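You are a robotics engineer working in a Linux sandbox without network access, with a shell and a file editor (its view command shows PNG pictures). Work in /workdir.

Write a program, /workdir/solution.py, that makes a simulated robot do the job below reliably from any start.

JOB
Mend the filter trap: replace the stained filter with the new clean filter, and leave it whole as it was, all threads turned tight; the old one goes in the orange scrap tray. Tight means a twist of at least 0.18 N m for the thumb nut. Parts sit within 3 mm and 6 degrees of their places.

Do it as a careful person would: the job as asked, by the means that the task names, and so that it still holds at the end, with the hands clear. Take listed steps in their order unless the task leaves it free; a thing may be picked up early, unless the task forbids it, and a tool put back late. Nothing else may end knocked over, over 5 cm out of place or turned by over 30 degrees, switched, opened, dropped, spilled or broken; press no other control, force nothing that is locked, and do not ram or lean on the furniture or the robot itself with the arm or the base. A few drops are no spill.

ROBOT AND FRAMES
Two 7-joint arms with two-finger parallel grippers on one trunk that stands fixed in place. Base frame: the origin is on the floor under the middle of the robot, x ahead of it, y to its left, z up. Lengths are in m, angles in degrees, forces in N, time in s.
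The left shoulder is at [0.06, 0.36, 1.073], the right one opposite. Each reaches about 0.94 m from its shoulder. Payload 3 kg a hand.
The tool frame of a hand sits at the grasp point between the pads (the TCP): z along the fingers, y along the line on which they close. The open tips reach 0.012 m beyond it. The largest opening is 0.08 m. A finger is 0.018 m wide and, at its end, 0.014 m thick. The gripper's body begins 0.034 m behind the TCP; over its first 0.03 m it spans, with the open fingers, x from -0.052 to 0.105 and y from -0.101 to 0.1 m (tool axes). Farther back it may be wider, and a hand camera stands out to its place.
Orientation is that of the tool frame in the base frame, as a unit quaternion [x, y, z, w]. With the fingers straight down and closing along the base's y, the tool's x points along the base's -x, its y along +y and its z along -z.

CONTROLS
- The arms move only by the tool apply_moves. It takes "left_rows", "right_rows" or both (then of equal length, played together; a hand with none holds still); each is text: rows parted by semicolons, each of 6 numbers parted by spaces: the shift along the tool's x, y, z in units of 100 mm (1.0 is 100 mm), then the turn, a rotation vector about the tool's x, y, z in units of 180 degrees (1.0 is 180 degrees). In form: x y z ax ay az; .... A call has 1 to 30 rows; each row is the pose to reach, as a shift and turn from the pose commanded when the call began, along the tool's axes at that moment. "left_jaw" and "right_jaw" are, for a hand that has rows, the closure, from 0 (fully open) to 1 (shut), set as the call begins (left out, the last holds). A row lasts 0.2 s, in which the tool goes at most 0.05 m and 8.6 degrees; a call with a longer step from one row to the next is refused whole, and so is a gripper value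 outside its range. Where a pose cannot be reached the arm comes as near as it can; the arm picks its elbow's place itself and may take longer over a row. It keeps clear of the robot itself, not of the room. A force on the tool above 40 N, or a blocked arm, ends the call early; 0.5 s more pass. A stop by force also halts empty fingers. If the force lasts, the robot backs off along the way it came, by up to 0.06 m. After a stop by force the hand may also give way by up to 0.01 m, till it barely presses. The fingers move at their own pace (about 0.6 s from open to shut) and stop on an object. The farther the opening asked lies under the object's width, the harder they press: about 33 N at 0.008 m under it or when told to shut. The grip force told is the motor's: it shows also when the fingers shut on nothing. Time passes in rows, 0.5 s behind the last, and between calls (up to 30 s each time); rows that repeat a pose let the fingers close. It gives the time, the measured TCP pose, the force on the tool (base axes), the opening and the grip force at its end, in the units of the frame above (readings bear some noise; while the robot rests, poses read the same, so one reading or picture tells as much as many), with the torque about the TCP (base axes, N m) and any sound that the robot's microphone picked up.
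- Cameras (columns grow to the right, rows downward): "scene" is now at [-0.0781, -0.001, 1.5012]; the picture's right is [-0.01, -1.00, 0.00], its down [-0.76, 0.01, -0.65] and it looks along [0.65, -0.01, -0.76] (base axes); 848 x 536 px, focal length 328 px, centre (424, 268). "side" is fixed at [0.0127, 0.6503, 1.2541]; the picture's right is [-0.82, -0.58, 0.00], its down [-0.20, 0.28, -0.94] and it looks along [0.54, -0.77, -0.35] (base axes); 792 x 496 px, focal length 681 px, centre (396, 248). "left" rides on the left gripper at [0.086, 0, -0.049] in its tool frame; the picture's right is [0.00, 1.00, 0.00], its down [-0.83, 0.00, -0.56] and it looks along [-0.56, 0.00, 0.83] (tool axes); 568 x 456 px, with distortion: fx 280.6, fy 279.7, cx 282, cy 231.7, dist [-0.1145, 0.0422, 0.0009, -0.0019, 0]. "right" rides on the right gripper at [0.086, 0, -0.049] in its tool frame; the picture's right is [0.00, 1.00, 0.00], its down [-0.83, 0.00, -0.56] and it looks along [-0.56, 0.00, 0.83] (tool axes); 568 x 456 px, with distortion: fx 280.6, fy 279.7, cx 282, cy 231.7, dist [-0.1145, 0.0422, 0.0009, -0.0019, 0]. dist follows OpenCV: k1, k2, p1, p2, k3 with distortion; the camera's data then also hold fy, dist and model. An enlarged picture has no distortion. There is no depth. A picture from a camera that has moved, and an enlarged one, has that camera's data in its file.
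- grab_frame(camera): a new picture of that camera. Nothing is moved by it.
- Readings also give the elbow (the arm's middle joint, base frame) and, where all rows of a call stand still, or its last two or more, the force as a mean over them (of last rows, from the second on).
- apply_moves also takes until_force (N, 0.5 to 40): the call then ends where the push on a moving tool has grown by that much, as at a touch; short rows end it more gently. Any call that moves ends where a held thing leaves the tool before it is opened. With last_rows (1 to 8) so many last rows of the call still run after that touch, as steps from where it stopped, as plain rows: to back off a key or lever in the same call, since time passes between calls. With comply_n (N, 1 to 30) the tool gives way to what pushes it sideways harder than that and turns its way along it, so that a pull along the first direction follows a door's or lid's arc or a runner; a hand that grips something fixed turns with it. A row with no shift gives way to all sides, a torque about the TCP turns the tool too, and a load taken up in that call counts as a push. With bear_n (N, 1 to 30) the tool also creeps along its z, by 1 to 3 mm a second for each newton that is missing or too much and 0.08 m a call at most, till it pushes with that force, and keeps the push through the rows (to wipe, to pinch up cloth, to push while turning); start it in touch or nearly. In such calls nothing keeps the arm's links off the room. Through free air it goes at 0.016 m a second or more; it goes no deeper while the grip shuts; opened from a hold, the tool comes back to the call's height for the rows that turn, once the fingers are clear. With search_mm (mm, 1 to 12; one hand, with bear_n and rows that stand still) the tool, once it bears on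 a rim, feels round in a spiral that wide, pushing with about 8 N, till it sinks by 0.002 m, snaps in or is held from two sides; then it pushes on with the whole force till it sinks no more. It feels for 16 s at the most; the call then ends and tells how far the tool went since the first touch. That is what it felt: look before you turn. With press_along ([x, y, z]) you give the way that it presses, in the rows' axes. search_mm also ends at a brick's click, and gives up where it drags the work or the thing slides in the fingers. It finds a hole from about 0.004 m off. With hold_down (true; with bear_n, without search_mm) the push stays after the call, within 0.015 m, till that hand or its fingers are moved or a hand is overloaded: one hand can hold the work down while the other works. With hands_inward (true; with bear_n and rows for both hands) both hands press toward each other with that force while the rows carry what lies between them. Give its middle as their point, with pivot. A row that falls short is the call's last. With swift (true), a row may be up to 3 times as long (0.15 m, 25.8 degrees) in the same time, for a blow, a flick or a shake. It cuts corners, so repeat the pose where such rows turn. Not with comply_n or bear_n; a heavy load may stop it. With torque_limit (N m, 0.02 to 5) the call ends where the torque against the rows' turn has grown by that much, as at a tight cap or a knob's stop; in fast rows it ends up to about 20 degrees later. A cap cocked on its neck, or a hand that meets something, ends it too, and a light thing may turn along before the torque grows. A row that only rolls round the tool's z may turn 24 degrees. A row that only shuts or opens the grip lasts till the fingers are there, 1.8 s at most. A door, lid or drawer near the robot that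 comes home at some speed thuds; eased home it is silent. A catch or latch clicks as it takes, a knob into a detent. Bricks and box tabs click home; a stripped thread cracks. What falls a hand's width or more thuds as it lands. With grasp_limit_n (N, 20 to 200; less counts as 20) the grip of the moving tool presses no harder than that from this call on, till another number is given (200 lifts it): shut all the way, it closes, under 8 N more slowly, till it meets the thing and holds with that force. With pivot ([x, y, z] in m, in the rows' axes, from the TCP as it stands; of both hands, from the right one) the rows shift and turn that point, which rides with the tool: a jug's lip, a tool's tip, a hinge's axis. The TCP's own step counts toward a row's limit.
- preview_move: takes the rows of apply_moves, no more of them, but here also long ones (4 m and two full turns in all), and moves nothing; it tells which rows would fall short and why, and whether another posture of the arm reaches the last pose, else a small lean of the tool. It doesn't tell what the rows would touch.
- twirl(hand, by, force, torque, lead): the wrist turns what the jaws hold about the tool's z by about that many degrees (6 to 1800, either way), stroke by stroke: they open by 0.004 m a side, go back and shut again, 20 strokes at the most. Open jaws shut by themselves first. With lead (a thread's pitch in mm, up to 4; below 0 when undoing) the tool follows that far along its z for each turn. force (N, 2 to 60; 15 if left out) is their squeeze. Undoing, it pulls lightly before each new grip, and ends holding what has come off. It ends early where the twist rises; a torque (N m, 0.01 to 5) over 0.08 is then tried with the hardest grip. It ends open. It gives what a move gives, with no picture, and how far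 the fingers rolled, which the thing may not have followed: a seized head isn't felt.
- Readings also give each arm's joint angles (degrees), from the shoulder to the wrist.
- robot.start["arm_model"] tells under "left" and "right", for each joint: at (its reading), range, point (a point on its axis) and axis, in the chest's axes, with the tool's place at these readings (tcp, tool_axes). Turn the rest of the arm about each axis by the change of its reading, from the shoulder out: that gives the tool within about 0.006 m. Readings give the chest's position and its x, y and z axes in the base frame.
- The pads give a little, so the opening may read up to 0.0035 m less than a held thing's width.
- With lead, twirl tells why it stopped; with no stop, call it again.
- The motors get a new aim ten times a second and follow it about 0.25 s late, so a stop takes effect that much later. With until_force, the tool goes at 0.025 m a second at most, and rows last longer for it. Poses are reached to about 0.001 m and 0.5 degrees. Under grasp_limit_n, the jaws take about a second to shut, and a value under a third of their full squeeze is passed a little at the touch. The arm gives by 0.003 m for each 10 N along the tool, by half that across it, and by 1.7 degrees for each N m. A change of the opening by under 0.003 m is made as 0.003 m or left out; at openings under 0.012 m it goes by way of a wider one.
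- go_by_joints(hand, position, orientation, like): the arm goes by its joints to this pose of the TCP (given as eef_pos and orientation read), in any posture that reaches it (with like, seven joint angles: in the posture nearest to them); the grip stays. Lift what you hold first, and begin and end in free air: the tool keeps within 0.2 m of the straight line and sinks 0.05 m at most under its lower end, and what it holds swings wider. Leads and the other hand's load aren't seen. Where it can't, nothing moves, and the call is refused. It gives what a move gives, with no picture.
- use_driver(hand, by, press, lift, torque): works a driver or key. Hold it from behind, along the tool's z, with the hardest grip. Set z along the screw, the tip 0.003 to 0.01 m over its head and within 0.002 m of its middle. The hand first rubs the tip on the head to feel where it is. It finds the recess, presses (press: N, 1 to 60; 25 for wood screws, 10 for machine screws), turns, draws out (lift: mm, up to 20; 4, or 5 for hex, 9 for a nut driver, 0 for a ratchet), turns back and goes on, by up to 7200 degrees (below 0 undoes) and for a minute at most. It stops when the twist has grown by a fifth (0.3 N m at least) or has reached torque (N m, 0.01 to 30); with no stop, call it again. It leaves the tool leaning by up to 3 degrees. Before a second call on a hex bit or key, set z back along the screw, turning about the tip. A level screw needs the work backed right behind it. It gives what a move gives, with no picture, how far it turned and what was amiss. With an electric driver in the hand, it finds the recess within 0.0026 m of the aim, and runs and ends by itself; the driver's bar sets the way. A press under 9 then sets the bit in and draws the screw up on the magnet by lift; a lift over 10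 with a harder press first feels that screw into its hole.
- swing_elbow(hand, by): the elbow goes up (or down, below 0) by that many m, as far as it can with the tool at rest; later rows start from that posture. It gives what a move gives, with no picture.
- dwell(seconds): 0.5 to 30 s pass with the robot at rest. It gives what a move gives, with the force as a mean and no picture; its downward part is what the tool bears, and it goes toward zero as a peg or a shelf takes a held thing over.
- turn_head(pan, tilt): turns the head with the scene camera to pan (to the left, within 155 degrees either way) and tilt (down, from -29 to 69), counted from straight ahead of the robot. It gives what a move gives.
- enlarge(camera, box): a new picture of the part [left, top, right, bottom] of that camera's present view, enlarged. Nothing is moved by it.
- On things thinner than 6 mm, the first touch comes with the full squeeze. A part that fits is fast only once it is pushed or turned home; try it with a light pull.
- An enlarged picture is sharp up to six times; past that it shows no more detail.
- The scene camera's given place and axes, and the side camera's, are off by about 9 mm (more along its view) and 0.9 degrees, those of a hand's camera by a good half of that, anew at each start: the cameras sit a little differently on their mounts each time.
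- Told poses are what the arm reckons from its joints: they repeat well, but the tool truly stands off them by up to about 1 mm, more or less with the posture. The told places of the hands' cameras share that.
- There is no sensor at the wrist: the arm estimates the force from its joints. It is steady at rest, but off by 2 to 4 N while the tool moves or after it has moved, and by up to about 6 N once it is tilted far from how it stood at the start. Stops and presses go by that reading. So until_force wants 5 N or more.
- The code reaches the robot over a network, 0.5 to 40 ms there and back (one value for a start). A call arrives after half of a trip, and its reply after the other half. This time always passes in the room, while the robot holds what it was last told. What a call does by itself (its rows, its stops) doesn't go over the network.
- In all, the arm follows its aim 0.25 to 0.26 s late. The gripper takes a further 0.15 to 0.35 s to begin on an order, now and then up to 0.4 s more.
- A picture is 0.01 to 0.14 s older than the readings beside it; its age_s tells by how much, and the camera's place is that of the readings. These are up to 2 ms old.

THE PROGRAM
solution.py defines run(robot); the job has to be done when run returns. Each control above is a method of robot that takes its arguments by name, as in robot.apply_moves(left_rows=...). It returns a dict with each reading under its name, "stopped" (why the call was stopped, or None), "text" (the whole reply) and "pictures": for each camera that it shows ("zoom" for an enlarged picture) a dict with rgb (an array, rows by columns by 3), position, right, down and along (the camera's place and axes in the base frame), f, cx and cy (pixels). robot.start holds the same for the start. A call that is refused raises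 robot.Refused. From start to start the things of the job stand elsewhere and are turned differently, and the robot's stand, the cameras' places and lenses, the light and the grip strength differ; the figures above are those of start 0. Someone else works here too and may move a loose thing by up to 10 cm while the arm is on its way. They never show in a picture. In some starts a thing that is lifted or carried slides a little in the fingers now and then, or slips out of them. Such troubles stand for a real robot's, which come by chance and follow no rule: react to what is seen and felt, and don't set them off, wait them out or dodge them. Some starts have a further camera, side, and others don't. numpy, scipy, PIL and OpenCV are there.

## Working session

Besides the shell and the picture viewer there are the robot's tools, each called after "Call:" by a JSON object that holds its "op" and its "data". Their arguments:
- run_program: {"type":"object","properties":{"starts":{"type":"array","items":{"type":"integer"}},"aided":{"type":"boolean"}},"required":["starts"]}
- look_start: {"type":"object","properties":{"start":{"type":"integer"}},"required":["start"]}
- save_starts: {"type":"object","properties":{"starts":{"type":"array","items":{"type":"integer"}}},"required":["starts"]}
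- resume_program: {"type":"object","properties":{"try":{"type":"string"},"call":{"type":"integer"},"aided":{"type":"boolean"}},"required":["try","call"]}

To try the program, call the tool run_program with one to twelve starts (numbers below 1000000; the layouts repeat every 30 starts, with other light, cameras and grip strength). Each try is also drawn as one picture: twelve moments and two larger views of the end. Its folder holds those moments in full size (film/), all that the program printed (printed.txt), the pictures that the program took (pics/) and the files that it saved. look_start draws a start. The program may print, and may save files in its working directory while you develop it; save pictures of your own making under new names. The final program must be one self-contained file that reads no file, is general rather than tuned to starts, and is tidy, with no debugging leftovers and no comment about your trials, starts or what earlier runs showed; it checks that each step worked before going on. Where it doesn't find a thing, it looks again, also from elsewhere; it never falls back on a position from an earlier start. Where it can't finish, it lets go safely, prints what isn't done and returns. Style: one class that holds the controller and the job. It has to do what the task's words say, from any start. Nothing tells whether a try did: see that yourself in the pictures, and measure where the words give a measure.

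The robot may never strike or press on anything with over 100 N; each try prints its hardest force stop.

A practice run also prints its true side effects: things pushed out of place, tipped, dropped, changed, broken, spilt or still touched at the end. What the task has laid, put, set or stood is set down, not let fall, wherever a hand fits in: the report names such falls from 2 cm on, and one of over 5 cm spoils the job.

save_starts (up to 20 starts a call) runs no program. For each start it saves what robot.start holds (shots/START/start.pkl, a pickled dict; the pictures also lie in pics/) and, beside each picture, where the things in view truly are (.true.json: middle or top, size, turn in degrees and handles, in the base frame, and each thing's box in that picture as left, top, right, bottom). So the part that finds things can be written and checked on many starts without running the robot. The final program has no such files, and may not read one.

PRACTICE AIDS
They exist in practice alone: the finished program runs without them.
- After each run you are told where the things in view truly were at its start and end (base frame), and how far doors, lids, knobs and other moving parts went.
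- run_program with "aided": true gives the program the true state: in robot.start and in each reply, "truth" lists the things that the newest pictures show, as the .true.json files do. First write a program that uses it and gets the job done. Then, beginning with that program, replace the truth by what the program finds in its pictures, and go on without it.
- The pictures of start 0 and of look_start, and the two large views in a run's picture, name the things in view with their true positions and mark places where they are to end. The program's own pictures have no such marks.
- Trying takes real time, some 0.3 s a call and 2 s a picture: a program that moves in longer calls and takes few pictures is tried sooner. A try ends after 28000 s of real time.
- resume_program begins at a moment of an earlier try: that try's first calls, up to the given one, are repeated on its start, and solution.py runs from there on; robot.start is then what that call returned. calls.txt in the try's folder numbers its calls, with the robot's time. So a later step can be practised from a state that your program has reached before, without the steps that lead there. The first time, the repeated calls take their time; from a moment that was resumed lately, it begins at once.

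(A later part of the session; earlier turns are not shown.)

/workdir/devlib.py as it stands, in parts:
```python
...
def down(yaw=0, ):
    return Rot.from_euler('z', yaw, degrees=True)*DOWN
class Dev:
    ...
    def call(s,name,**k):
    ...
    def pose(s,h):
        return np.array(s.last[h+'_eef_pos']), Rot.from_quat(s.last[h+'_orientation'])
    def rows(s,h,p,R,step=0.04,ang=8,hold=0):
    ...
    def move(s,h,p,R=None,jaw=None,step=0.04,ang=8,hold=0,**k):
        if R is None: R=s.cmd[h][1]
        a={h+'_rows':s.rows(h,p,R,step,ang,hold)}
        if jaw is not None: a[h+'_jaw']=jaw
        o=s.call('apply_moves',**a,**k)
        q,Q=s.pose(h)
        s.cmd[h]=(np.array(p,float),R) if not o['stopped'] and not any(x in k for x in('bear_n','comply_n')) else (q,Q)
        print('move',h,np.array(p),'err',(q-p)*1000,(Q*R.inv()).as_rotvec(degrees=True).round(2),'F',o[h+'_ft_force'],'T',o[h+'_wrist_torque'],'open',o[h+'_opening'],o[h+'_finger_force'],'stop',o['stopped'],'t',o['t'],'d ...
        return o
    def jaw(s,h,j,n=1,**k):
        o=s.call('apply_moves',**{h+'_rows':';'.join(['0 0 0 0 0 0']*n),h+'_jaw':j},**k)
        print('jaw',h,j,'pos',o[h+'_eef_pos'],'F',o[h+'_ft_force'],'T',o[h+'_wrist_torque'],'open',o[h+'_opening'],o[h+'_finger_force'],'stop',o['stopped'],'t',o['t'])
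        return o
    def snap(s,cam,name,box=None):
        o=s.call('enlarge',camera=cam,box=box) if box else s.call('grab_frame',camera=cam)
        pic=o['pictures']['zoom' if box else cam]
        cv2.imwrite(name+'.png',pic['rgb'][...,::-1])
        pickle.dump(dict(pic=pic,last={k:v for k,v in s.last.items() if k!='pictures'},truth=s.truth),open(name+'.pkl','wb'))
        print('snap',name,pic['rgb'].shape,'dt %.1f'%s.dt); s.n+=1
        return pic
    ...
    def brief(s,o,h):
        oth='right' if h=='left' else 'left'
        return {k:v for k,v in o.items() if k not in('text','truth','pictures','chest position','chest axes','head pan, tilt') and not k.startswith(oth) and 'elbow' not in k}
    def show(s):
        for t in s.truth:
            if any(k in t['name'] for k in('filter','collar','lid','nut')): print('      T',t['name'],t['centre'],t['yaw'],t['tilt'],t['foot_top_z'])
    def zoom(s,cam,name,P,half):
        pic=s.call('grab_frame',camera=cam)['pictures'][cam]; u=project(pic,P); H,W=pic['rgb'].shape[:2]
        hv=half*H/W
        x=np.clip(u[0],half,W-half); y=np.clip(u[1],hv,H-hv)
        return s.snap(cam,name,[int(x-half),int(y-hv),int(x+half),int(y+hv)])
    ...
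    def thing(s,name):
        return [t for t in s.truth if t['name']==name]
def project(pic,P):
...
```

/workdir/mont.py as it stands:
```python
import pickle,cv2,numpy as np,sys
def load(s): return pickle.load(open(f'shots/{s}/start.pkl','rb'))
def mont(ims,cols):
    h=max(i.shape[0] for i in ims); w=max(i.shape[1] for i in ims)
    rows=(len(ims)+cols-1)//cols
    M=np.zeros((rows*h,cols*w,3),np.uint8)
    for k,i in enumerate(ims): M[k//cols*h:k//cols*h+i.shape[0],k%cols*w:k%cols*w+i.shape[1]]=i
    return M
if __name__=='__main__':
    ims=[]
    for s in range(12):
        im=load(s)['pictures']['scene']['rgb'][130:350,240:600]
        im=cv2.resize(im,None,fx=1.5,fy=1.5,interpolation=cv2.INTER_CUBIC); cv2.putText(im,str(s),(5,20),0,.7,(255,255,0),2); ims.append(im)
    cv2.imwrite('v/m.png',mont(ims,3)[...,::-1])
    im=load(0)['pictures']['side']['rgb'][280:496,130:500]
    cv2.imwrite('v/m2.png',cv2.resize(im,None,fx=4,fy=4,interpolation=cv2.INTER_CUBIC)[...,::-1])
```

```bash
cd /workdir; R=runs/009_start0; cat $R/printed.txt | grep -v "^      T" | sed "s/'left_eef_pos.*'left_wrist/wrist/; s/'left_joint angles': \[[^]]*\]//" | cut -c1-420 | head -28
```

```text
roll -100 0 0.55 pos [0.5695 0.0998 0.8327] err [-0.5 -0.2 -0.5] [-0.23  0.11  0.23] F [0.8, -1.1, -0.2] T [0.28, -0.01, -0.27] open 0.0356 0.0 q [22.0, 25.7, 4.8, 122.4, -3.6, 31.9, 29.7] stop None t 319.6 dt 2.6
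NEWKEYS {'fingers rolled': 185.0, 'right_mean force': [1.43, -2.0, 1.94], 'left_mean force': [-0.41, -0.51, 1.32], 'strokes': 4}
twirl {'by': 360, 'lead': 1, 'force': 30} {'stopped': 'it turns too hard, or the strokes slip, at about 0.66 N m', 't': 343.7, wrist_torque': [0.09, -0.04, -0.07], 'left_opening': 0.0388, 'left_finger_force': 0.1, , 'fingers rolled': 185.0, 'strokes': 4}
NEWKEYS {'taken': ''}
        NUT [0.57, 0.1, 0.826] 168.0 0
move left [0.57   0.1    0.8332] err [ 0.4 -0.1 -0.1] [0.   0.   0.23] F [1.6, -0.2, 0.9] T [0.02, 0.11, -0.17] open 0.0388 0.0 stop None t 347.4 dt 3.3
twirl {'by': 360, 'lead': 1, 'force': 30, 'torque': 0.18} {'stopped': 'the twist at the wrist rose to the torque asked for', 't': 359.4, wrist_torque': [0.19, 0.16, -0.24], 'left_opening': 0.0386, 'left_finger_force': 0.1, , 'fingers rolled': 0.0, 'strokes': 2}
        NUT [0.57, 0.1, 0.826] 168.0 0
move left [0.57   0.1    0.8332] err [ 0.2 -0.3 -0.3] [0.   0.   0.11] F [0.1, 0.3, 1.7] T [0.22, 0.15, -0.28] open 0.0386 0.1 stop None t 360.2 dt 0.6
twirl {'by': 360, 'lead': 1, 'force': 30, 'torque': 0.25} {'stopped': 'the twist at the wrist rose to the torque asked for', 't': 371.8, wrist_torque': [0.32, -0.14, -0.34], 'left_opening': 0.0388, 'left_finger_force': 0.0, , 'fingers rolled': 1.0, 'strokes': 2}
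        NUT [0.57, 0.1, 0.826] 167.0 0
move left [0.57   0.1    0.8332] err [ 0.2 -0.3 -0.3] [ 0.    0.   -0.11] F [-1.2, -0.4, 0.9] T [0.28, -0.18, -0.32] open 0.0388 0.0 stop None t 372.6 dt 0.7
twirl {'by': 360, 'lead': 1, 'force': 30, 'torque': 0.35} {'stopped': 'the twist at the wrist rose to the torque asked for', 't': 400.5, wrist_torque': [0.13, 0.02, -0.24], 'left_opening': 0.0386, 'left_finger_force': 0.0, , 'fingers rolled': 253.0, 'strokes': 4}
        NUT [0.57, 0.1, 0.826] 164.0 0
move left [0.57   0.1    0.8332] err [ 0.1  0.4 -0.3] [ 0.11 -0.23  0.11] F [-0.1, -0.3, 0.7] T [0.32, -0.08, -0.17] open 0.0386 0.1 stop None t 403.3 dt 1.7
twirl {'by': 360, 'lead': 1, 'force': 30, 'torque': 0.5} {'stopped': None, 't': 435.4, wrist_torque': [0.08, -0.07, -0.38], 'left_opening': 0.0386, 'left_finger_force': 0.0, , 'fingers rolled': 360.0, 'strokes': 5}
        NUT [0.57, 0.1, 0.826] 161.0 0
move left [0.57   0.1    0.8332] err [-0.4 -0.1 -0.1] [-0.34  0.11 -0.23] F [0.1, -0.3, 0.5] T [0.28, -0.15, -0.16] open 0.0386 0.1 stop None t 440.6 dt 4.0
twirl {'by': 360, 'lead': 1, 'force': 30, 'torque': 1.0} {'stopped': None, 't': 461.5, wrist_torque': [0.36, -0.28, -0.18], 'left_opening': 0.0376, 'left_finger_force': 0.1, , 'fingers rolled': 360.0, 'strokes': 3}
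        NUT [0.57, 0.1, 0.826] 159.0 0
move left [0.57   0.1    0.8332] err [-0.1 -0.2 -0.1] [-0.11  0.11  0.34] F [0.4, 0.2, 0.5] T [0.19, 0.09, -0.12] open 0.0376 0.2 stop None t 466.7 dt 4.7
NEWKEYS {'9.90 times; it has an f, cx and cy of its own': ''}
snap n4 (496, 792, 3) dt 0.6
jaw left 1 pos [0.5699, 0.0996, 0.8333] F [-0.1, -0.8, 1.4] T [0.39, 0.03, -0.17] open 0.0238 33.7 stop None t 467.9
roll -3 0 None pos [0.5699 0.0996 0.8333] err [-0.1 -0.4  0.1] [ 0.    0.   -0.59] F [0.5, -0.8, 0.5] T [0.26, 0.14, -0.51] open 0.0236 33.0 q [22.4, 25.7, 4.6, 122.4, -3.7, 32.0, 32.0] stop None t 468.9 dt 1.9
        NUT [0.57, 0.1, 0.826] 160.0 0
roll -3 0 None pos [0.5699 0.0996 0.8333] err [-0.1 -0.4  0.1] [ 0.    0.   -0.73] F [-1.6, 0.9, 4.2] T [0.35, 0.01, -0.64] open 0.0238 33.1 q [22.9, 25.6, 4.0, 122.4, -3.3, 32.0, 34.7] stop None t 469.9 dt 2.2
        NUT [0.57, 0.1, 0.826] 161.0 0
```

```bash
cd /workdir; sed -n '122,182p' runs/007_start0/calls.txt | tr '\n' ';'; cat > exp.py <<'E'
def run(robot):
    d=Dev(robot); L='left'; D=down(0)
    c=np.array([0.57,0.05,0.833])
    d.cmd[L]=(np.round(d.pose(L)[0],3),down(-90))
    def trial(name,xy,z,R,up,offs):
        for o in offs:
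            Ro=Rot.from_euler('z',o[2] if len(o)>2 else 0,degrees=True)*R
            p=np.array([xy[0]+o[0]/1000,xy[1]+o[1]/1000,z])
            d.move(L,p+[0,0,up],Ro,hold=1)
            r=d.move(L,p-[0,0,0.003],Ro,step=0.003,until_force=8)
            print('RES',name,o,(np.array(r['left_eef_pos'])-[xy[0],xy[1],z])*1000,r['left_ft_force'])
            r=d.move(L,p+[0,0,up],Ro,step=0.01)
            print('RES    back',(np.array(r['left_eef_pos'])-p-[0,0,up])*1000,r['left_ft_force'],r['left_opening'])
    def get(xy,z,jaw,R,f=20):
        d.move(L,[xy[0],xy[1],0.88],R,jaw=jaw)
        d.move(L,[xy[0],xy[1],z],R,step=0.02,hold=1)
        d.jaw(L,1,grasp_limit_n=f)
        d.move(L,[xy[0],xy[1],0.88],R)
        d.move(L,[0.57,0.05,0.88],R)
    def rel(j):
        p=d.cmd[L][0]; d.jaw(L,j); d.move(L,[p[0],p[1],0.88])
    def down_(xy,z,R,up):
        d.move(L,[xy[0],xy[1],z+up],R,hold=1); d.move(L,[xy[0],xy[1],z-0.003],R,step=0.003,until_force=8)
    R=down(-90)
    get((0.47,0.057),0.780,0.2,R)
    trial('filter',c,0.810,R,0.01,[(1,0),(0,2),(-2.5,0),(0,-3.5)])
    down_(c,0.810,R,0.01); rel(0.3)
    get((0.622,-0.1),0.774,0,R)
    trial('collar',c,0.810,R,0.016,[(1,0),(0,2),(-2.5,0),(0,-3.5)])
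    down_(c,0.810,R,0.016); rel(0.1)
    get((0.44,0.35),0.783,0.4,D,200)
    trial('lid',c,0.833,D,0.02,[(0,0),(0.8,0),(0,-0.8),(-1.3,0),(0,1.3),(2,0),(0,0,1),(0,0,-2)])
    down_(c,0.833,D,0.02); rel(0.5)
    get((0.44,0.15),0.775,0.4,D,200)
    trial('nut',c+[0,0.05,0],0.839,D,0.008,[(3,0),(0,2),(-1.5,0),(0,-1),(0.5,0),(0,0)])
    d.zoom('side','n1',c,40); d.show()
E
cat devlib.py exp.py > solution.py
```

```text
122 207.8 s apply_moves;123 208.7 s apply_moves;124 208.7 s grab_frame;125 208.7 s enlarge;126 210.1 s apply_moves;127 211.8 s apply_moves;128 213.0 s apply_moves;129 213.0 s grab_frame;130 213.0 s enlarge;131 214.3 s apply_moves;132 215.4 s apply_moves;133 217.4 s apply_moves;134 218.5 s apply_moves;135 219.6 s apply_moves;136 219.6 s grab_frame;137 219.7 s enlarge;138 221.0 s apply_moves;139 221.9 s apply_moves;140 221.9 s grab_frame;141 222.0 s enlarge;142 223.3 s apply_moves;143 225.2 s apply_moves;144 226.3 s apply_moves;145 226.4 s grab_frame;146 226.4 s enlarge;147 227.8 s apply_moves;148 228.9 s apply_moves;149 231.6 s apply_moves;150 232.7 s apply_moves;151 233.7 s apply_moves;152 233.7 s grab_frame;153 233.7 s enlarge;154 237.0 s apply_moves;155 237.9 s apply_moves;156 237.9 s grab_frame;157 238.0 s enlarge;158 239.3 s apply_moves;159 240.4 s apply_moves;160 241.6 s apply_moves;161 241.6 s grab_frame;162 241.6 s enlarge;163 244.0 s apply_moves;164 244.9 s apply_moves;165 247.8 s apply_moves;166 249.2 s apply_moves;167 250.1 s apply_moves;168 250.2 s grab_frame;169 250.2 s enlarge;170 251.7 s apply_moves;171 252.7 s apply_moves;172 252.7 s grab_frame;173 252.7 s enlarge;174 254.1 s apply_moves;175 255.7 s apply_moves;176 257.0 s apply_moves;177 257.0 s grab_frame;178 257.1 s enlarge;179 258.6 s apply_moves;180 259.5 s apply_moves;181 261.2 s apply_moves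;182 261.2 s grab_frame;
```

Call:
{"op": "resume_program", "data": {"try": "006_start0", "call": 121, "aided": true}}

```text
start 0: the program ran to its end; ended at 341 s after 100 calls; force stops 8, the hardest at 51 N; side effects: trap nut is still touched; picture: runs/010_start0/film.png
truly, at the start (base frame, m): clean filter middle [0.47, 0.057, 0.769], turned -167.0 degrees; red collar middle [0.57, 0.05, 0.803], turned -90.0 degrees; trap lid middle [0.57, 0.05, 0.825], turned -90.0 degrees; thumb nut middle [0.57, 0.1, 0.826], turned -90.0 degrees; thumb nut middle [0.57, 0.0, 0.826], turned -90.0 degrees; orange scrap tray top [0.488, -0.13, 0.764], turned 81.0 degrees; bench scale tare button middle [0.674, 0.265, 0.779], slid to -0.0 (shut 0.0, open 0.002); bench scale middle [0.76, 0.32, 0.769], turned -90.0 degrees; scrap tray middle [0.488, -0.13, 0.774], turned 81.0 degrees; cleaning spray trigger middle [0.99, -0.179, 0.94], turned to -0.0 degrees (shut 0.0, open 20.0); batch card middle [0.71, 0.12, 0.761], turned -86.0 degrees; sponge middle [0.83, -0.14, 0.776]; vaporiser core middle [0.708, 0.513, 0.772], turned -86.0 degrees
truly, at the end (base frame, m): clean filter middle [0.47, 0.057, 0.769], turned -167.0 degrees; red collar middle [0.622, -0.1, 0.767], turned -90.0 degrees; trap lid middle [0.44, 0.35, 0.775], turned -90.0 degrees; thumb nut middle [0.571, 0.101, 0.839], turned -156.0 degrees; thumb nut middle [0.44, 0.22, 0.768], turned -157.0 degrees; stained filter middle [0.488, -0.13, 0.773], turned -90.0 degrees; orange scrap tray top [0.488, -0.13, 0.764], turned 81.0 degrees; batch card middle [0.71, 0.12, 0.761], turned -86.0 degrees; bench scale tare button middle [0.674, 0.265, 0.779], slid to -0.0 (shut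 0.0, open 0.002); scrap tray middle [0.488, -0.13, 0.774], turned 81.0 degrees; rubber stamp middle [0.83, 0.12, 0.799], turned -90.0 degrees; ink pad middle [0.835, 0.0, 0.768], turned -90.0 degrees; bench scale middle [0.76, 0.32, 0.769], turned -90.0 degrees; sponge middle [0.83, -0.14, 0.776]; cleaning spray trigger middle [0.99, -0.179, 0.94], turned to -0.0 degrees (shut 0.0, open 20.0); bench brush middle [0.99, 0.085, 0.786], turned -90.0 degrees
truly, parts that move: bench scale tare button slides from 0 (shut) to 2 (open) mm: -0 at the start, -0 to -0 on the way, -0 at the end; cleaning spray trigger turns from 0 (shut) to 20 (open) degrees: -0 at the start, -0 to -0 on the way, -0 at the end
.0 dt 1.3
move left [0.57  0.099 0.836] err [0.7 0.7 3.5] [ 0.23 -0.34 -0.11] F [1.7, -0.6, 0.9] T [0.02, -0.31, 0.02] open 0.0236 32.8 stop stopped in row 4 (left hand): the force on the tool changed by as much as was asked; the commanded pose now lies on the row's line, as far along as the tool got t 333.4 dt 2.9
RES nut (0, -1) [ 0.7 -0.3  0.5] [1.7, -0.6, 0.9]
move left [0.57  0.099 0.847] err [-1.3 -0.4  0.2] [ 0.23  0.23 -0.11] F [0.3, 1.1, 1.0] T [-0.07, 0.0, -0.25] open 0.0236 32.9 stop None t 334.3 dt 1.6
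RES    back [-1.3 -0.4  0.2] [0.3, 1.1, 1.0] 0.0236
move left [0.5705 0.1    0.847 ] err [-1.  -0.2 -0.3] [ 0.23  0.11 -0.11] F [-0.6, -0.3, 1.0] T [0.06, -0.17, -0.25] open 0.0236 33.6 stop None t 335.2 dt 2.0
move left [0.5705 0.1    0.836 ] err [-1.  -0.2  6. ] [ 0.11  0.11 -0.11] F [-0.5, -0.7, 0.6] T [0.25, -0.18, -0.21] open 0.0238 32.9 stop stopped in row 4 (left hand): the force on the tool changed by as much as was asked; the commanded pose now lies on the row's line, as far along as the tool got t 336.6 dt 2.1
RES nut (0.5, 0) [-0.5 -0.2  3. ] [-0.5, -0.7, 0.6]
move left [0.5705 0.1    0.847 ] err [-0.4 -0.7 -0.9] [-0.11  0.11  0.23] F [0.2, -0.1, -0.5] T [0.12, 0.02, -0.22] open 0.0238 32.9 stop None t 337.3 dt 1.1
RES    back [-0.4 -0.7 -0.9] [0.2, -0.1, -0.5] 0.0238
move left [0.57  0.1   0.847] err [ 0.2 -0.5 -1.1] [-0.11  0.11  0.23] F [0.2, -0.2, -0.4] T [0.08, -0.01, -0.21] open 0.0238 33.2 stop None t 338.2 dt 1.2
move left [0.57  0.1   0.836] err [-0.7 -0.6  3.6] [-0.11  0.11  0.23] F [1.8, 1.7, 2.6] T [-0.04, 0.05, -0.07] open 0.0238 33.1 stop stopped in row 4 (left hand): the force on the tool changed by as much as was asked; the commanded pose now lies on the row's line, as far along as the tool got t 339.6 dt 1.8
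RES nut (0, 0) [-0.7 -0.6  0.6] [1.8, 1.7, 2.6]
move left [0.57  0.1   0.847] err [ 0.5  1.  -0.2] [-0.11  0.11  0.23] F [0.5, -0.8, -0.6] T [0.15, 0.0, -0.3] open 0.0238 32.9 stop None t 340.4 dt 1.5
RES    back [ 0.5  1.  -0.2] [0.5, -0.8, -0.6] 0.0238
NEWKEYS {'9.90 times; it has an f, cx and cy of its own': ''}
snap n1 (496, 792, 3) dt 0.7
      T clean filter [0.47, 0.057, 0.769] -167.0 0 [0.76, 0.778]
      T red collar [0.622, -0.1, 0.767] -90.0 0 [0.76, 0.774]
      T trap lid [0.44, 0.35, 0.775] -90.0 0 [0.76, 0.79]
      T thumb nut [0.571, 0.101, 0.839] -156.0 0 [0.831, 0.847]
      T thumb nut [0.44, 0.22, 0.768] -157.0 0 [0.76, 0.776]
      T stained filter [0.488, -0.13, 0.773] -90.0 0 [0.764, 0.782]
```

```bash
cd /workdir; grep RES runs/010_start0/printed.txt
```

```text
RES filter (1, 0) [ 1.5 -0.1 -3.2] [1.0, 0.4, 3.1]
RES    back [ 0.4  0.4 -0.3] [0.9, -0.1, -0.9] 0.0
RES filter (0, 2) [ 0.3  1.6 -4.2] [1.6, -0.8, 3.1]
RES    back [ 0.6 -0.  -0.8] [0.9, -0.4, -1.5] 0.0
RES filter (-2.5, 0) [-2.3  0.  -3.6] [0.5, 0.4, 2.4]
RES    back [ 0.4  0.1 -0.5] [0.6, 0.2, -2.3] 0.0
RES filter (0, -3.5) [ 0.  -3.9 -3.5] [1.2, -0.1, 3.4]
RES    back [ 0.1  0.3 -1. ] [-0.3, 0.0, 1.0] 0.0
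RES collar (1, 0) [ 1.1 -0.9 -2.9] [1.7, 0.7, 2.7]
RES    back [-0.3 -0.6  0.1] [-0.9, 0.4, 0.1] 0.0
RES collar (0, 2) [ 1.   1.4 -3.4] [0.8, 0.3, 3.7]
RES    back [ 0.4 -0.5 -0.1] [-0.2, -0.2, -1.3] 0.0
RES collar (-2.5, 0) [-2.  -0.2 -3.9] [0.1, -0.5, 2.7]
RES    back [ 0.4 -0.5 -0.4] [0.2, 0.4, -0.4] 0.0
RES collar (0, -3.5) [ 0.4 -3.7 -2.9] [0.1, 0.9, 1.5]
RES    back [ 0.2 -0.3 -0. ] [-0.2, 1.5, -1.6] 0.0
RES lid (0, 0) [-0.1  0.5 -2.9] [0.3, -0.1, 1.8]
RES    back [0.1 0.4 0.1] [0.3, -0.4, -0.2] 0.0
RES lid (0.8, 0) [ 1.1  0.5 -2.8] [0.8, -0.2, 2.5]
RES    back [0.2 0.8 0.3] [-0.6, 0.2, 0.5] 0.0
RES lid (0, -0.8) [ 0.3 -0.5 -3.1] [0.7, 0.3, 3.9]
RES    back [0.2 0.5 0.3] [1.2, -0.1, 0.2] 0.0
RES lid (-1.3, 0) [-0.9  0.2 -3.4] [0.4, 0.9, 2.4]
RES    back [0.4 0.3 0.2] [-0.5, -0.7, -0.2] 0.0
RES lid (0, 1.3) [ 0.2  1.6 -3.5] [0.8, 0.2, 3.5]
RES    back [0.6 0.3 0.2] [0.7, -0.3, -1.0] 0.0
RES lid (2, 0) [ 2.3  0.4 -2.7] [1.2, -0.5, 2.6]
RES    back [0.2 0.5 0.2] [0.7, 0.6, -0.5] 0.0
RES lid (0, 0, 1) [ 0.3  0.4 -3.1] [0.1, 0.1, 2.3]
RES    back [0.3 0.5 0.3] [-0.2, 0.2, 0.5] 0.0
RES lid (0, 0, -2) [ 0.2  0.2 -2.5] [-0.1, -0.8, 2.1]
RES    back [0.5 0.5 0.3] [1.3, -0.4, -1.4] 0.0
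RES nut (3, 0) [ 2.  -0.5  0.3] [-2.8, -0.7, 4.0]
RES    back [1.5 0.7 0.1] [0.5, -0.8, 0.0] 0.0236
RES nut (0, 2) [2.  2.8 0.7] [1.2, -0.2, 1.2]
RES    back [-0.3 -0.  -0.5] [1.1, -0.8, -2.3] 0.0236
RES nut (-1.5, 0) [-1.4 -0.2  0.8] [0.0, 0.7, 2.3]
RES    back [-0.9  0.1 -0.7] [0.0, 0.4, -1.0] 0.0236
RES nut (0, -1) [ 0.7 -0.3  0.5] [1.7, -0.6, 0.9]
RES    back [-1.3 -0.4  0.2] [0.3, 1.1, 1.0] 0.0236
RES nut (0.5, 0) [-0.5 -0.2  3. ] [-0.5, -0.7, 0.6]
RES    back [-0.4 -0.7 -0.9] [0.2, -0.1, -0.5] 0.0238
RES nut (0, 0) [-0.7 -0.6  0.6] [1.8, 1.7, 2.6]
RES    back [ 0.5  1.  -0.2] [0.5, -0.8, -0.6] 0.0238
```

```bash
cd /workdir; sed -i 's/d.cmd\[L\]=(np.round(d.pose(L)\[0\],3),down(-90))/d.cmd[L]=(np.array([0.57,0.05,0.873]),down(0))/' exp.py
python3 - <<'E'
s=open('devlib.py').read()
s=s.replace("        s.cmd[h]=(np.array(p,float),R) if not o['stopped'] and not any(x in k for x in('bear_n','comply_n')) else (q,Q)\n","""        p=np.array(p,float); p0=s.cmd[h][0]
        if not o['stopped'] and not any(x in k for x in('bear_n','comply_n')): s.cmd[h]=(p,R)
        elif o['stopped'] and "row's line" in o['stopped']:
            e=(p-p0)/np.linalg.norm(p-p0); s.cmd[h]=(p0+e*((q-p0)@e),R)
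        else: s.cmd[h]=(q,Q)
""")
open('devlib.py','w').write(s)
s=open('exp.py').read()
s=s.replace("[(3,0),(0,2),(-1.5,0),(0,-1),(0.5,0),(0,0)]","[(4,0),(0,-3),(-3,0),(0,2),(2,0),(-1.5,0),(0,-1),(0,0)]")
s=s.replace("            r=d.move(L,p+[0,0,up],Ro,step=0.01)\n","            if name=='nut': d.zoom('side','t%s_%s'%o,[xy[0],xy[1],z],30); print('RES   ',[t['centre'] for t in d.thing('thumb nut')])\n            r=d.move(L,p+[0,0,up],Ro,step=0.01)\n")
open('exp.py','w').write(s)
E
cat devlib.py exp.py > solution.py
```

```text
(no output)
```

Call:
{"op": "resume_program", "data": {"try": "006_start0", "call": 121, "aided": true}}

```text
start 0: the program ran to its end; ended at 337 s after 122 calls; force stops 0; side effects: trap nut is still touched; picture: runs/011_start0/film.png
truly, at the start (base frame, m): clean filter middle [0.47, 0.057, 0.769], turned -167.0 degrees; red collar middle [0.57, 0.05, 0.803], turned -90.0 degrees; trap lid middle [0.57, 0.05, 0.825], turned -90.0 degrees; thumb nut middle [0.57, 0.1, 0.826], turned -90.0 degrees; thumb nut middle [0.57, 0.0, 0.826], turned -90.0 degrees; orange scrap tray top [0.488, -0.13, 0.764], turned 81.0 degrees; bench scale tare button middle [0.674, 0.265, 0.779], slid to -0.0 (shut 0.0, open 0.002); bench scale middle [0.76, 0.32, 0.769], turned -90.0 degrees; scrap tray middle [0.488, -0.13, 0.774], turned 81.0 degrees; cleaning spray trigger middle [0.99, -0.179, 0.94], turned to -0.0 degrees (shut 0.0, open 20.0); batch card middle [0.71, 0.12, 0.761], turned -86.0 degrees; sponge middle [0.83, -0.14, 0.776]; vaporiser core middle [0.708, 0.513, 0.772], turned -86.0 degrees
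truly, at the end (base frame, m): clean filter middle [0.57, 0.05, 0.799], turned -168.0 degrees; red collar middle [0.57, 0.05, 0.803], turned -91.0 degrees; trap lid middle [0.571, 0.051, 0.825], turned -90.0 degrees; thumb nut middle [0.57, 0.101, 0.839], turned -157.0 degrees; thumb nut middle [0.44, 0.22, 0.768], turned -157.0 degrees; stained filter middle [0.488, -0.13, 0.773], turned -90.0 degrees; orange scrap tray top [0.488, -0.13, 0.764], turned 81.0 degrees; batch card middle [0.71, 0.12, 0.761], turned -86.0 degrees; bench scale tare button middle [0.674, 0.265, 0.779], slid to -0.0 (shut 0.0, open 0.002); scrap tray middle [0.488, -0.13, 0.774], turned 81.0 degrees; rubber stamp middle [0.83, 0.12, 0.799], turned -90.0 degrees; ink pad middle [0.835, 0.0, 0.768], turned -90.0 degrees; bench scale middle [0.76, 0.32, 0.769], turned -90.0 degrees; sponge middle [0.83, -0.14, 0.776]; cleaning spray trigger middle [0.99, -0.179, 0.94], turned to -0.0 degrees (shut 0.0, open 20.0); bench brush middle [0.99, 0.085, 0.786], turned -90.0 degrees
truly, parts that move: bench scale tare button slides from 0 (shut) to 2 (open) mm: -0 at the start, -0 to -0 on the way, -0 at the end; cleaning spray trigger turns from 0 (shut) to 20 (open) degrees: -0 at the start, -0 to -0 on the way, -0 at the end
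 pose now lies on the row's line, as far along as the tool got t 329.8 dt 1.6
RES nut (-1.5, 0) [-2.4 -0.1  0.5] [0.3, -0.5, 1.9]
snap t-1.5_0 (496, 792, 3) dt 0.5
RES    [[0.57, 0.1, 0.832], [0.44, 0.22, 0.768]]
move left [0.5685 0.1    0.847 ] err [-0.8  0.8  0.3] [-0.34  0.    0.  ] F [-0.2, -0.8, -0.1] T [0.18, -0.22, -0.31] open 0.0236 32.9 stop None t 330.6 dt 1.4
RES    back [-0.8  0.8  0.3] [-0.2, -0.8, -0.1] 0.0236
move left [0.57  0.099 0.847] err [-1.   0.6  0.3] [-0.34  0.11  0.  ] F [-1.2, -0.2, 0.2] T [0.2, -0.23, -0.25] open 0.0236 33.2 stop None t 331.6 dt 1.0
move left [0.57  0.099 0.836] err [-1.7  0.7  3.4] [-0.34  0.11  0.  ] F [0.3, 0.7, 0.0] T [0.17, -0.07, -0.04] open 0.0238 33.2 stop stopped in row 4 (left hand): the force on the tool changed by as much as was asked; the commanded pose now lies on the row's line, as far along as the tool got t 332.9 dt 1.2
RES nut (0, -1) [-1.7 -0.3  0.4] [0.3, 0.7, 0.0]
snap t0_-1 (496, 792, 3) dt 0.5
RES    [[0.57, 0.1, 0.832], [0.44, 0.22, 0.768]]
move left [0.57  0.099 0.847] err [-0.7  1.   0.4] [-0.34  0.11  0.  ] F [0.5, 0.3, 0.7] T [0.0, -0.05, -0.1] open 0.0238 32.6 stop None t 333.9 dt 1.2
RES    back [-0.7  1.   0.4] [0.5, 0.3, 0.7] 0.0238
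move left [0.57  0.1   0.847] err [-0.5  0.5  0.4] [-0.34  0.11  0.  ] F [0.8, -1.0, 1.7] T [0.08, -0.07, -0.05] open 0.0238 32.4 stop None t 334.8 dt 1.3
move left [0.57  0.1   0.836] err [-0.7 -0.2  4. ] [-0.11  0.    0.  ] F [-0.2, -0.9, 3.5] T [0.17, -0.09, 0.06] open 0.0236 33.3 stop stopped in row 4 (left hand): the force on the tool changed by as much as was asked; the commanded pose now lies on the row's line, as far along as the tool got t 336.4 dt 1.7
RES nut (0, 0) [-0.7 -0.2  1. ] [-0.2, -0.9, 3.5]
snap t0_0 (496, 792, 3) dt 0.5
RES    [[0.57, 0.1, 0.832], [0.44, 0.22, 0.768]]
move left [0.57  0.1   0.847] err [-0.8  0.9 -0.4] [-0.34  0.11  0.  ] F [0.2, 0.0, -0.2] T [-0.02, -0.05, -0.08] open 0.0236 33.3 stop None t 337.4 dt 1.0
RES    back [-0.8  0.9 -0.4] [0.2, 0.0, -0.2] 0.0236
NEWKEYS {'9.90 times; it has an f, cx and cy of its own': ''}
snap n1 (496, 792, 3) dt 0.5
      T clean filter [0.57, 0.05, 0.799] -168.0 0 [0.79, 0.808]
      T red collar [0.57, 0.05, 0.803] -91.0 0 [0.796, 0.81]
      T trap lid [0.571, 0.051, 0.825] -90.0 0 [0.81, 0.84]
      T thumb nut [0.57, 0.101, 0.839] -157.0 0 [0.831, 0.847]
      T thumb nut [0.44, 0.22, 0.768] -157.0 0 [0.76, 0.776]
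      T stained filter [0.488, -0.13, 0.773] -90.0 0 [0.764, 0.782]
```

```bash
cd /workdir; grep RES runs/011_start0/printed.txt
```

```text
RES filter (1, 0) [ 0.7  0.  -0.5] [-0.6, 0.5, 2.0]
RES    back [-0.5  0.3 -0.6] [0.7, -1.1, 0.5] 0.0426
RES filter (0, 2) [-0.4  0.5 -0.5] [1.2, -2.6, 1.8]
RES    back [-0.7  0.8 -0.4] [1.0, -1.5, 0.2] 0.0426
RES filter (-2.5, 0) [-1.6 -0.3  3.5] [1.9, -0.2, 1.0]
RES    back [-0.5  0.6 -0.1] [1.6, -0.9, 0.3] 0.0426
RES filter (0, -3.5) [-0.1 -3.1  4. ] [0.2, 0.3, 1.3]
RES    back [-0.5  0.3 -0.5] [0.0, 0.7, 0.0] 0.0426
RES collar (1, 0) [ 1.1 -0.1 -0.1] [-1.5, 1.4, 7.4]
RES    back [-0.4  0.8  0.1] [-0.2, 0.2, -0.2] 0.0577
RES collar (0, 2) [-0.6  1.9 -0.2] [2.1, -0.8, 2.9]
RES    back [-0.4  1.2  0.1] [1.0, -0.4, 0.4] 0.0577
RES collar (-2.5, 0) [-1.9 -0.3 -0.2] [0.4, 1.7, 8.1]
RES    back [-0.3  0.5 -0.3] [-0.9, 0.2, -0.5] 0.0577
RES collar (0, -3.5) [-0.5 -3.6  9.2] [-1.0, -0.1, 1.3]
RES    back [-0.4  0.4  0.4] [0.2, 0.8, -0.4] 0.0577
RES lid (0, 0) [-0.9  0.1  0. ] [-2.6, 1.8, 7.4]
RES    back [-0.7  0.5  0.4] [1.1, 0.6, -0.2] 0.0214
RES lid (0.8, 0) [ 0.7  0.1 14.6] [-0.9, 0.9, 2.5]
RES    back [-0.4  0.5 -0.3] [-0.1, 0.0, -1.2] 0.0214
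RES lid (0, -0.8) [-0.9 -0.9 13.6] [1.1, -0.9, -0.8]
RES    back [-0.9  0.2  0.3] [-0.2, -0.9, -0.3] 0.0214
RES lid (-1.3, 0) [-1.4 -0.2  0.1] [-0.3, 0.2, 3.3]
RES    back [-0.6  0.7  0.6] [1.3, 0.7, -1.6] 0.0214
RES lid (0, 1.3) [-0.8  1.1 14.5] [-0.2, 0.3, 1.0]
RES    back [-0.9  0.7 -0.2] [1.1, 1.7, -0.3] 0.0214
RES lid (2, 0) [ 1.6  0.1 14.8] [0.2, 0.3, 1.8]
RES    back [-0.7  0.5 -0.1] [-0.1, 0.0, -2.7] 0.0214
RES lid (0, 0, 1) [-0.1  0.1 13.7] [0.2, 0.0, 0.3]
RES    back [0.  0.5 0.2] [0.4, 0.4, -1.2] 0.0214
RES lid (0, 0, -2) [ 0.   0.1 14.5] [1.2, 0.2, 0.9]
RES    back [-0.3  0.5  0.2] [0.0, 0.0, -2.6] 0.0214
RES nut (4, 0) [3.3 0.3 0.3] [0.8, -0.7, 3.4]
RES    [[0.575, 0.1, 0.833], [0.44, 0.22, 0.768]]
RES    back [-0.5  0.4  0. ] [-1.7, 0.4, -1.2] 0.0238
RES nut (0, -3) [-0.8 -2.9  0.3] [0.2, 0.6, 0.7]
RES    [[0.57, 0.097, 0.833], [0.44, 0.22, 0.768]]
RES    back [-0.8  0.4 -0.2] [0.5, -0.5, -0.1] 0.0238
RES nut (-3, 0) [-2.5 -0.2  0.4] [1.1, -0.6, 4.7]
RES    [[0.57, 0.1, 0.832], [0.44, 0.22, 0.768]]
RES    back [-0.9  0.8 -0.7] [1.3, -1.8, -0.9] 0.0236
RES nut (0, 2) [-0.2  2.2  0.8] [0.6, -1.3, 1.5]
RES    [[0.572, 0.102, 0.833], [0.44, 0.22, 0.768]]
RES    back [-1.   0.2  0.1] [0.2, -0.1, -0.5] 0.0236
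RES nut (2, 0) [1.1 0.6 1. ] [-1.2, -0.7, 1.9]
RES    [[0.573, 0.101, 0.833], [0.44, 0.22, 0.768]]
RES    back [-1.   0.7 -0.3] [0.5, -2.1, -1.3] 0.0236
RES nut (-1.5, 0) [-2.4 -0.1  0.5] [0.3, -0.5, 1.9]
RES    [[0.57, 0.1, 0.832], [0.44, 0.22, 0.768]]
RES    back [-0.8  0.8  0.3] [-0.2, -0.8, -0.1] 0.0236
RES nut (0, -1) [-1.7 -0.3  0.4] [0.3, 0.7, 0.0]
RES    [[0.57, 0.1, 0.832], [0.44, 0.22, 0.768]]
RES    back [-0.7  1.   0.4] [0.5, 0.3, 0.7] 0.0238
RES nut (0, 0) [-0.7 -0.2  1. ] [-0.2, -0.9, 3.5]
RES    [[0.57, 0.1, 0.832], [0.44, 0.22, 0.768]]
RES    back [-0.8  0.9 -0.4] [0.2, 0.0, -0.2] 0.0236
```

```bash
cd /workdir; python3 - <<'E'
from mont import *
ims=[]
for s in (2,7,21,27,13,28):
    im=load(s)['pictures']['scene']['rgb'].copy(); cv2.putText(im,str(s),(5,20),0,.7,(255,255,0),2); ims.append(im)
cv2.imwrite('v/m.png',mont(ims,2)[...,::-1])
for s in range(30):
    d=load(s)
    from scipy.spatial.transform import Rotation as Rot
    out=[]
    for h in('left','right'):
        p=d['pictures'][h]; R=Rot.from_quat(d[h+'_orientation']).inv()
        out+=[R.apply(p['position']-d[h+'_eef_pos']).round(4),R.apply(p['along']).round(3),p['f'],p['cx'],p['cy']]
    if s%4==0: print(s,*out,p['rgb'].shape,p['dist'],d['pictures']['scene']['f'],d['pictures']['scene']['rgb'].shape)
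E
```

```text
0 [ 0.0865  0.0005 -0.0483] [-0.562  0.001  0.827] 280.6 282.0 231.7 [ 0.086   0.     -0.0495] [-0.561  0.002  0.828] 280.6 282.0 231.7 (456, 568, 3) [-0.1145  0.0422  0.0009 -0.0019  0.    ] 327.7 (536, 848, 3)
4 [ 0.0866  0.0003 -0.0477] [-0.563  0.002  0.826] 280.6 282.0 231.7 [ 0.0859  0.     -0.0496] [-0.562  0.002  0.827] 280.6 282.0 231.7 (456, 568, 3) [-0.1145  0.0422  0.0009 -0.0019  0.    ] 426.3 (536, 848, 3)
8 [ 0.0818  0.0003 -0.043 ] [-0.563  0.     0.827] 280.6 282.0 231.7 [ 0.0859  0.0002 -0.0497] [-0.562  0.     0.827] 280.6 282.0 231.7 (456, 568, 3) [-0.1145  0.0422  0.0009 -0.0019  0.    ] 405.6 (536, 848, 3)
12 [ 0.0867  0.0003 -0.048 ] [-0.563  0.001  0.827] 280.6 282.0 231.7 [ 0.0862  0.0001 -0.0497] [-0.563  0.     0.827] 280.6 282.0 231.7 (456, 568, 3) [-0.1145  0.0422  0.0009 -0.0019  0.    ] 398.3 (536, 848, 3)
16 [ 0.086  -0.0008 -0.048 ] [-0.563  0.     0.826] 280.6 282.0 231.7 [ 0.0858 -0.0003 -0.0497] [-0.563 -0.     0.827] 280.6 282.0 231.7 (456, 568, 3) [-0.1145  0.0422  0.0009 -0.0019  0.    ] 404.4 (536, 848, 3)
20 [ 0.086   0.0006 -0.0479] [-0.563  0.001  0.826] 280.6 282.0 231.7 [ 0.0862  0.0001 -0.0499] [-0.563 -0.     0.826] 280.6 282.0 231.7 (456, 568, 3) [-0.1145  0.0422  0.0009 -0.0019  0.    ] 389.1 (536, 848, 3)
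24 [ 0.0862 -0.0005 -0.0482] [-0.564  0.     0.826] 280.6 282.0 231.7 [ 0.0857  0.     -0.0496] [-0.563  0.001  0.827] 280.6 282.0 231.7 (456, 568, 3) [-0.1145  0.0422  0.0009 -0.0019  0.    ] 354.3 (536, 848, 3)
28 [ 0.0868 -0.0001 -0.0481] [-0.562 -0.001  0.827] 280.6 282.0 231.7 [ 0.0859  0.0001 -0.0496] [-0.562 -0.001  0.827] 280.6 282.0 231.7 (456, 568, 3) [-0.1145  0.0422  0.0009 -0.0019  0.    ] 400.5 (536, 848, 3)
```

View /workdir/v/m.png

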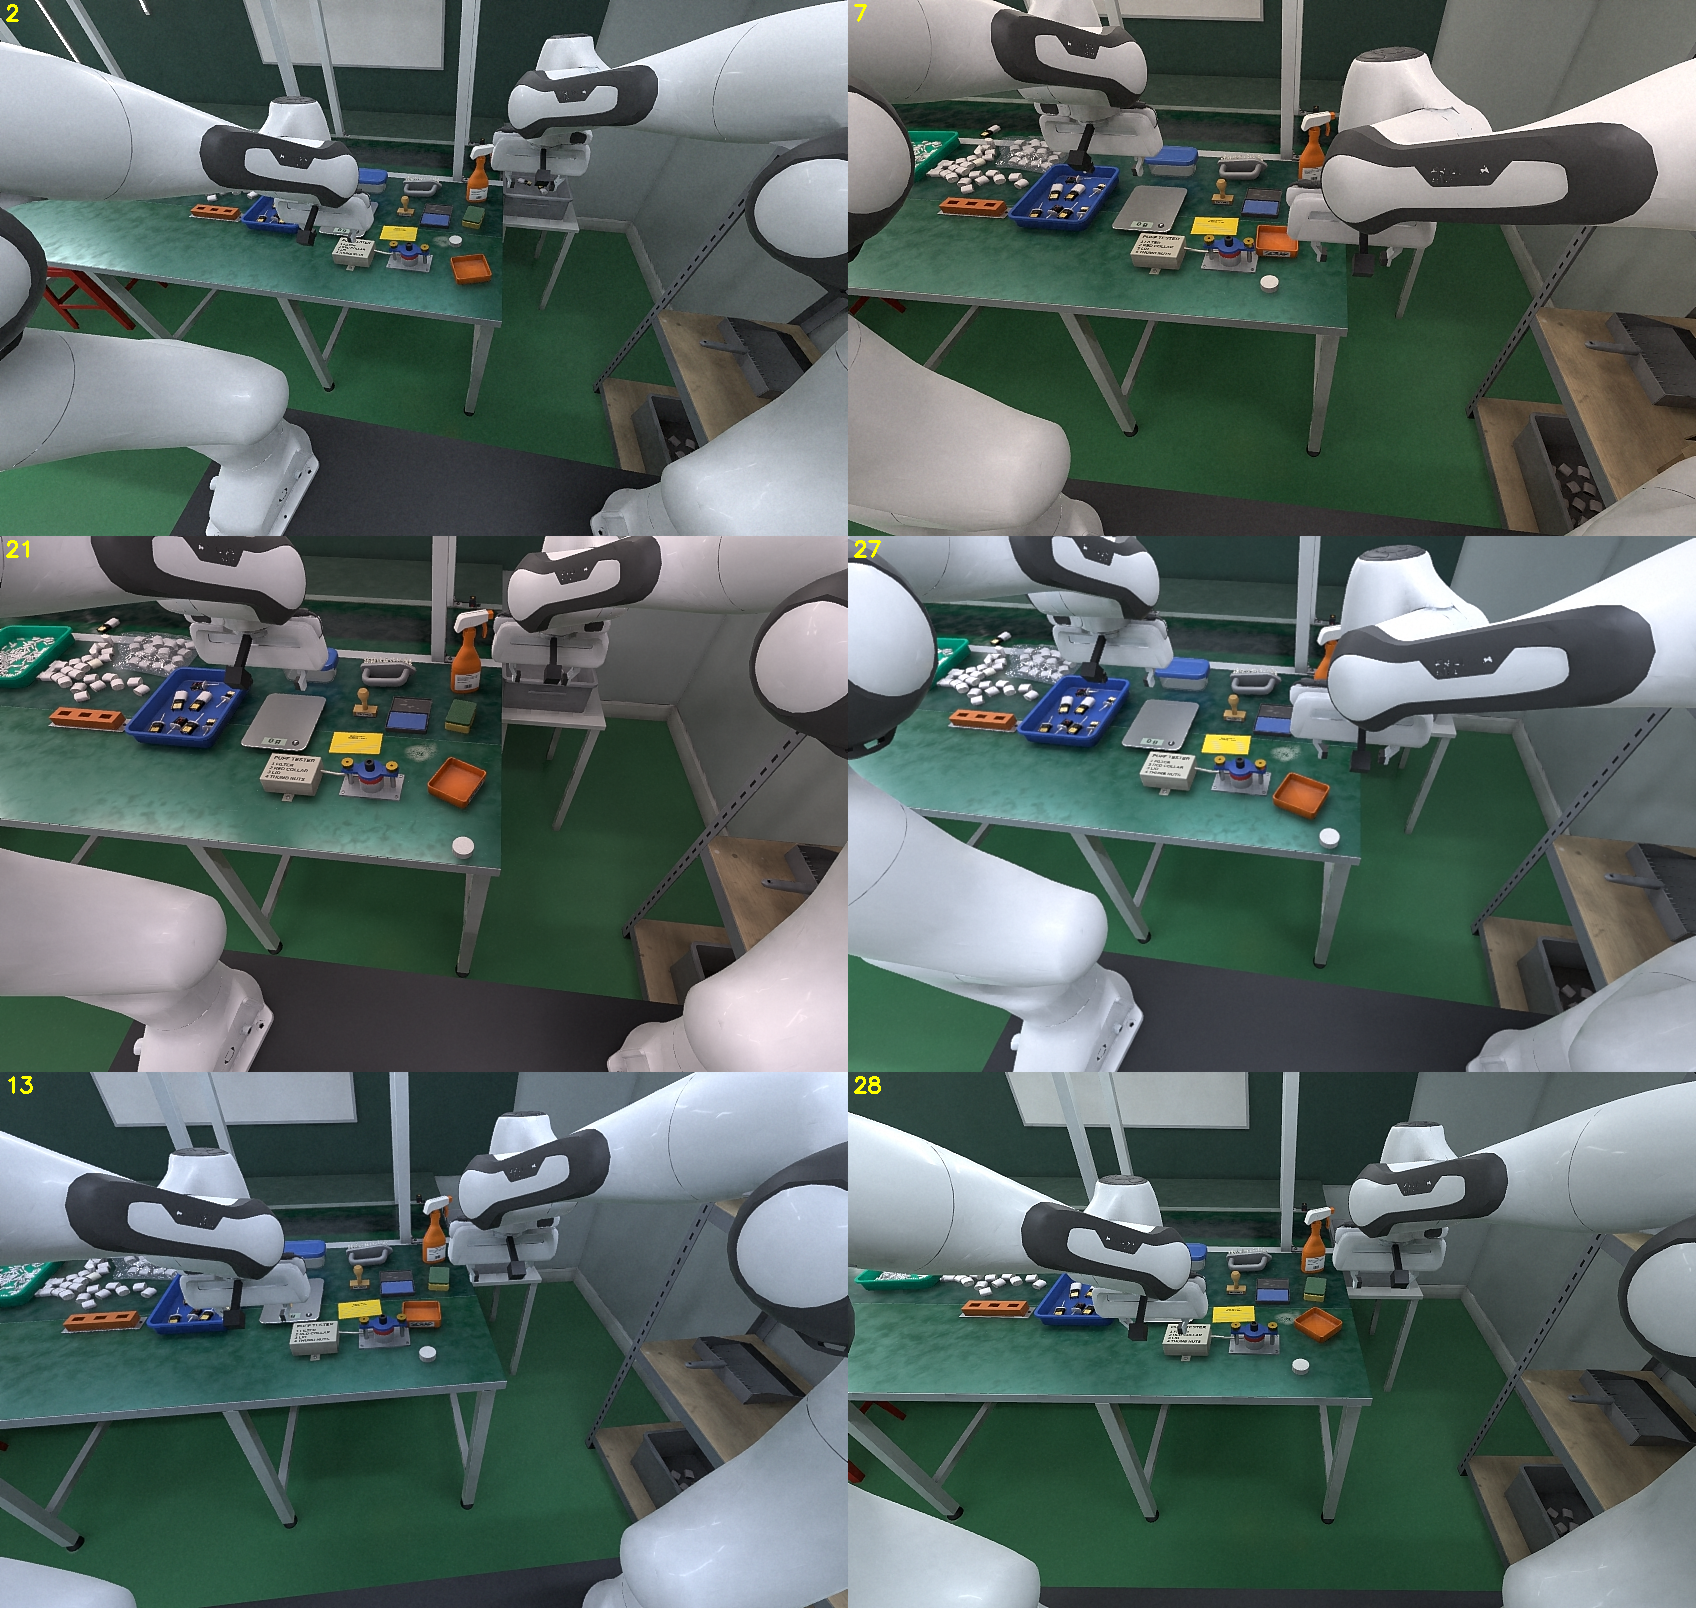

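```bash
cd /workdir; python3 - <<'E'
from mont import *
def bp(p,u,v,z):
    d=p['along']+p['right']*(u-p['cx'])/p['f']+p['down']*(v-p['cy'])/p['f']
    return (p['position']+d*(z-p['position'][2])/d[2]).round(3)
p=load(21)['pictures']['scene']
print('post',bp(p,625,399,0),'corner',bp(p,500,334,.76),'front',bp(p,200,305,.76),'right',bp(p,500,200,.76))
p=load(2)['pictures']['scene']
print('post',bp(p,596,391,0),'corner',bp(p,502,320,.76))
p=load(13)['pictures']['scene']
print('post',bp(p,588,1446-1072,0),'corner',bp(p,506,1382-1072,.76))
E
cat > exp.py <<'E'
SH={'left':np.array([0.06,0.36]),'right':np.array([0.06,-0.36])}
def run(robot):
    d=Dev(robot)
    yaw={'left':0.,'right':0.}; lean={'left':(0,0),'right':(0,0)}
    def ori(y,l): return down(y)*Rot.from_rotvec([l[0],l[1],0],degrees=True)
    def go(h,p,y,l=(0,0),hold=1):
        p0,R0=d.cmd[h]; y0=yaw[h]; l0=np.array(lean[h],float); p=np.array(p,float); l=np.array(l,float)
        n=int(max(1,np.ceil(np.linalg.norm(p-p0)/0.045),np.ceil(np.hypot(y-y0,np.linalg.norm(l-l0))/8)))
        rows=[]
        for i in range(1,n+1):
            t=i/n; R=ori(y0+(y-y0)*t,l0+(l-l0)*t)
            rows.append(np.r_[R0.inv().apply((p-p0)*t)*10,(R0.inv()*R).as_rotvec(degrees=True)/180])
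        rows+=[rows[-1]]*hold
        o=d.call('apply_moves',**{h+'_rows':';'.join(' '.join('%.5f'%x for x in r) for r in rows)})
        R=ori(y,l); q,Q=d.pose(h)
        d.cmd[h]=(p,R) if not o['stopped'] else (q,Q); yaw[h]=y; lean[h]=l
        print('go',h,p,round(y),l,'err',(q-p)*1000,(Q*R.inv()).as_rotvec(degrees=True).round(2),o[h+'_joint angles'],o['stopped'],o['t'])
    T=[t for t in robot.start['truth'] if t['name']=='trap lid'][0]; c=np.array(T['centre']); print(c)
    go('left',[0.42,0.40,1.08],0); go('right',[0.42,-0.30,1.08],0)
    d.snap('scene','scene')
    d.zoom('scene','scenez',c*[1,1,0]+[0,0,0.76],190)
    for h in('left','right'):
        v=c[:2]-SH[h]; az=np.degrees(np.arctan2(v[1],v[0])); r=np.linalg.norm(v); e=v/r
        base=robot.start['pictures'][h]
        for k,(dy,up,l) in enumerate([(0,0.20,(0,0)),(-85,0.075,(0,0)),(-40,0.11,(0,-20)),(0,0.075,(0,0)),(0,0.11,(22,0)),(0,0.11,(-22,0)),(40,0.16,(0,0)),(85,0.075,(0,0))]):
            R=ori(az+dy,l)
            p=c-R.apply([0,0,up])
            w=p-R.apply([0,0,0.207]); dz=w[2]-1.073
            over=np.linalg.norm(w[:2]-SH[h])-(np.sqrt(0.705**2-dz**2)+0.085)
            if over>0: p[:2]-=e*over
            go(h,p,az+dy,l)
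            q,Q=d.pose(h)
            cam=dict(base); cam['position']=q+Q.apply([0.086,0,-0.049]); cam['right']=Q.apply([0,1,0]); cam['down']=Q.apply([-0.827,0,-0.562]); cam['along']=Q.apply([-0.562,0,0.827])
            u=project(cam,c); dist=np.linalg.norm(c-cam['position']); half=min(280,280*0.088/dist); hv=half*456/568
            x=np.clip(u[0],half,568-half); y=np.clip(u[1],hv,456-hv)
            d.snap(h,'%s%d'%(h,k),[int(x-half),int(y-hv),int(x+half),int(y+hv)])
        go(h,[0.42,0.40,1.08] if h=='left' else [0.42,-0.30,1.08],0)
    for h in('left','right'):
        p0,R0=d.cmd[h]
        for z in (0.775,0.88):
            p=np.r_[SH[h]+[0.9,0],z]
            o=robot.preview_move(**{h+'_rows':'%f %f %f 0 0 0'%tuple(R0.inv().apply(p-p0)*10)}); print(z,o['text'])
E
cat devlib.py exp.py > solution.py
```

```text
post [ 0.624 -0.647  0.   ] corner [ 0.378 -0.091  0.76 ] front [0.378 0.535 0.76 ] right [ 0.781 -0.092  0.76 ]
post [ 0.76  -0.661  0.   ] corner [ 0.508 -0.097  0.76 ]
post [ 0.814 -0.836  0.   ] corner [ 0.572 -0.292  0.76 ]
```

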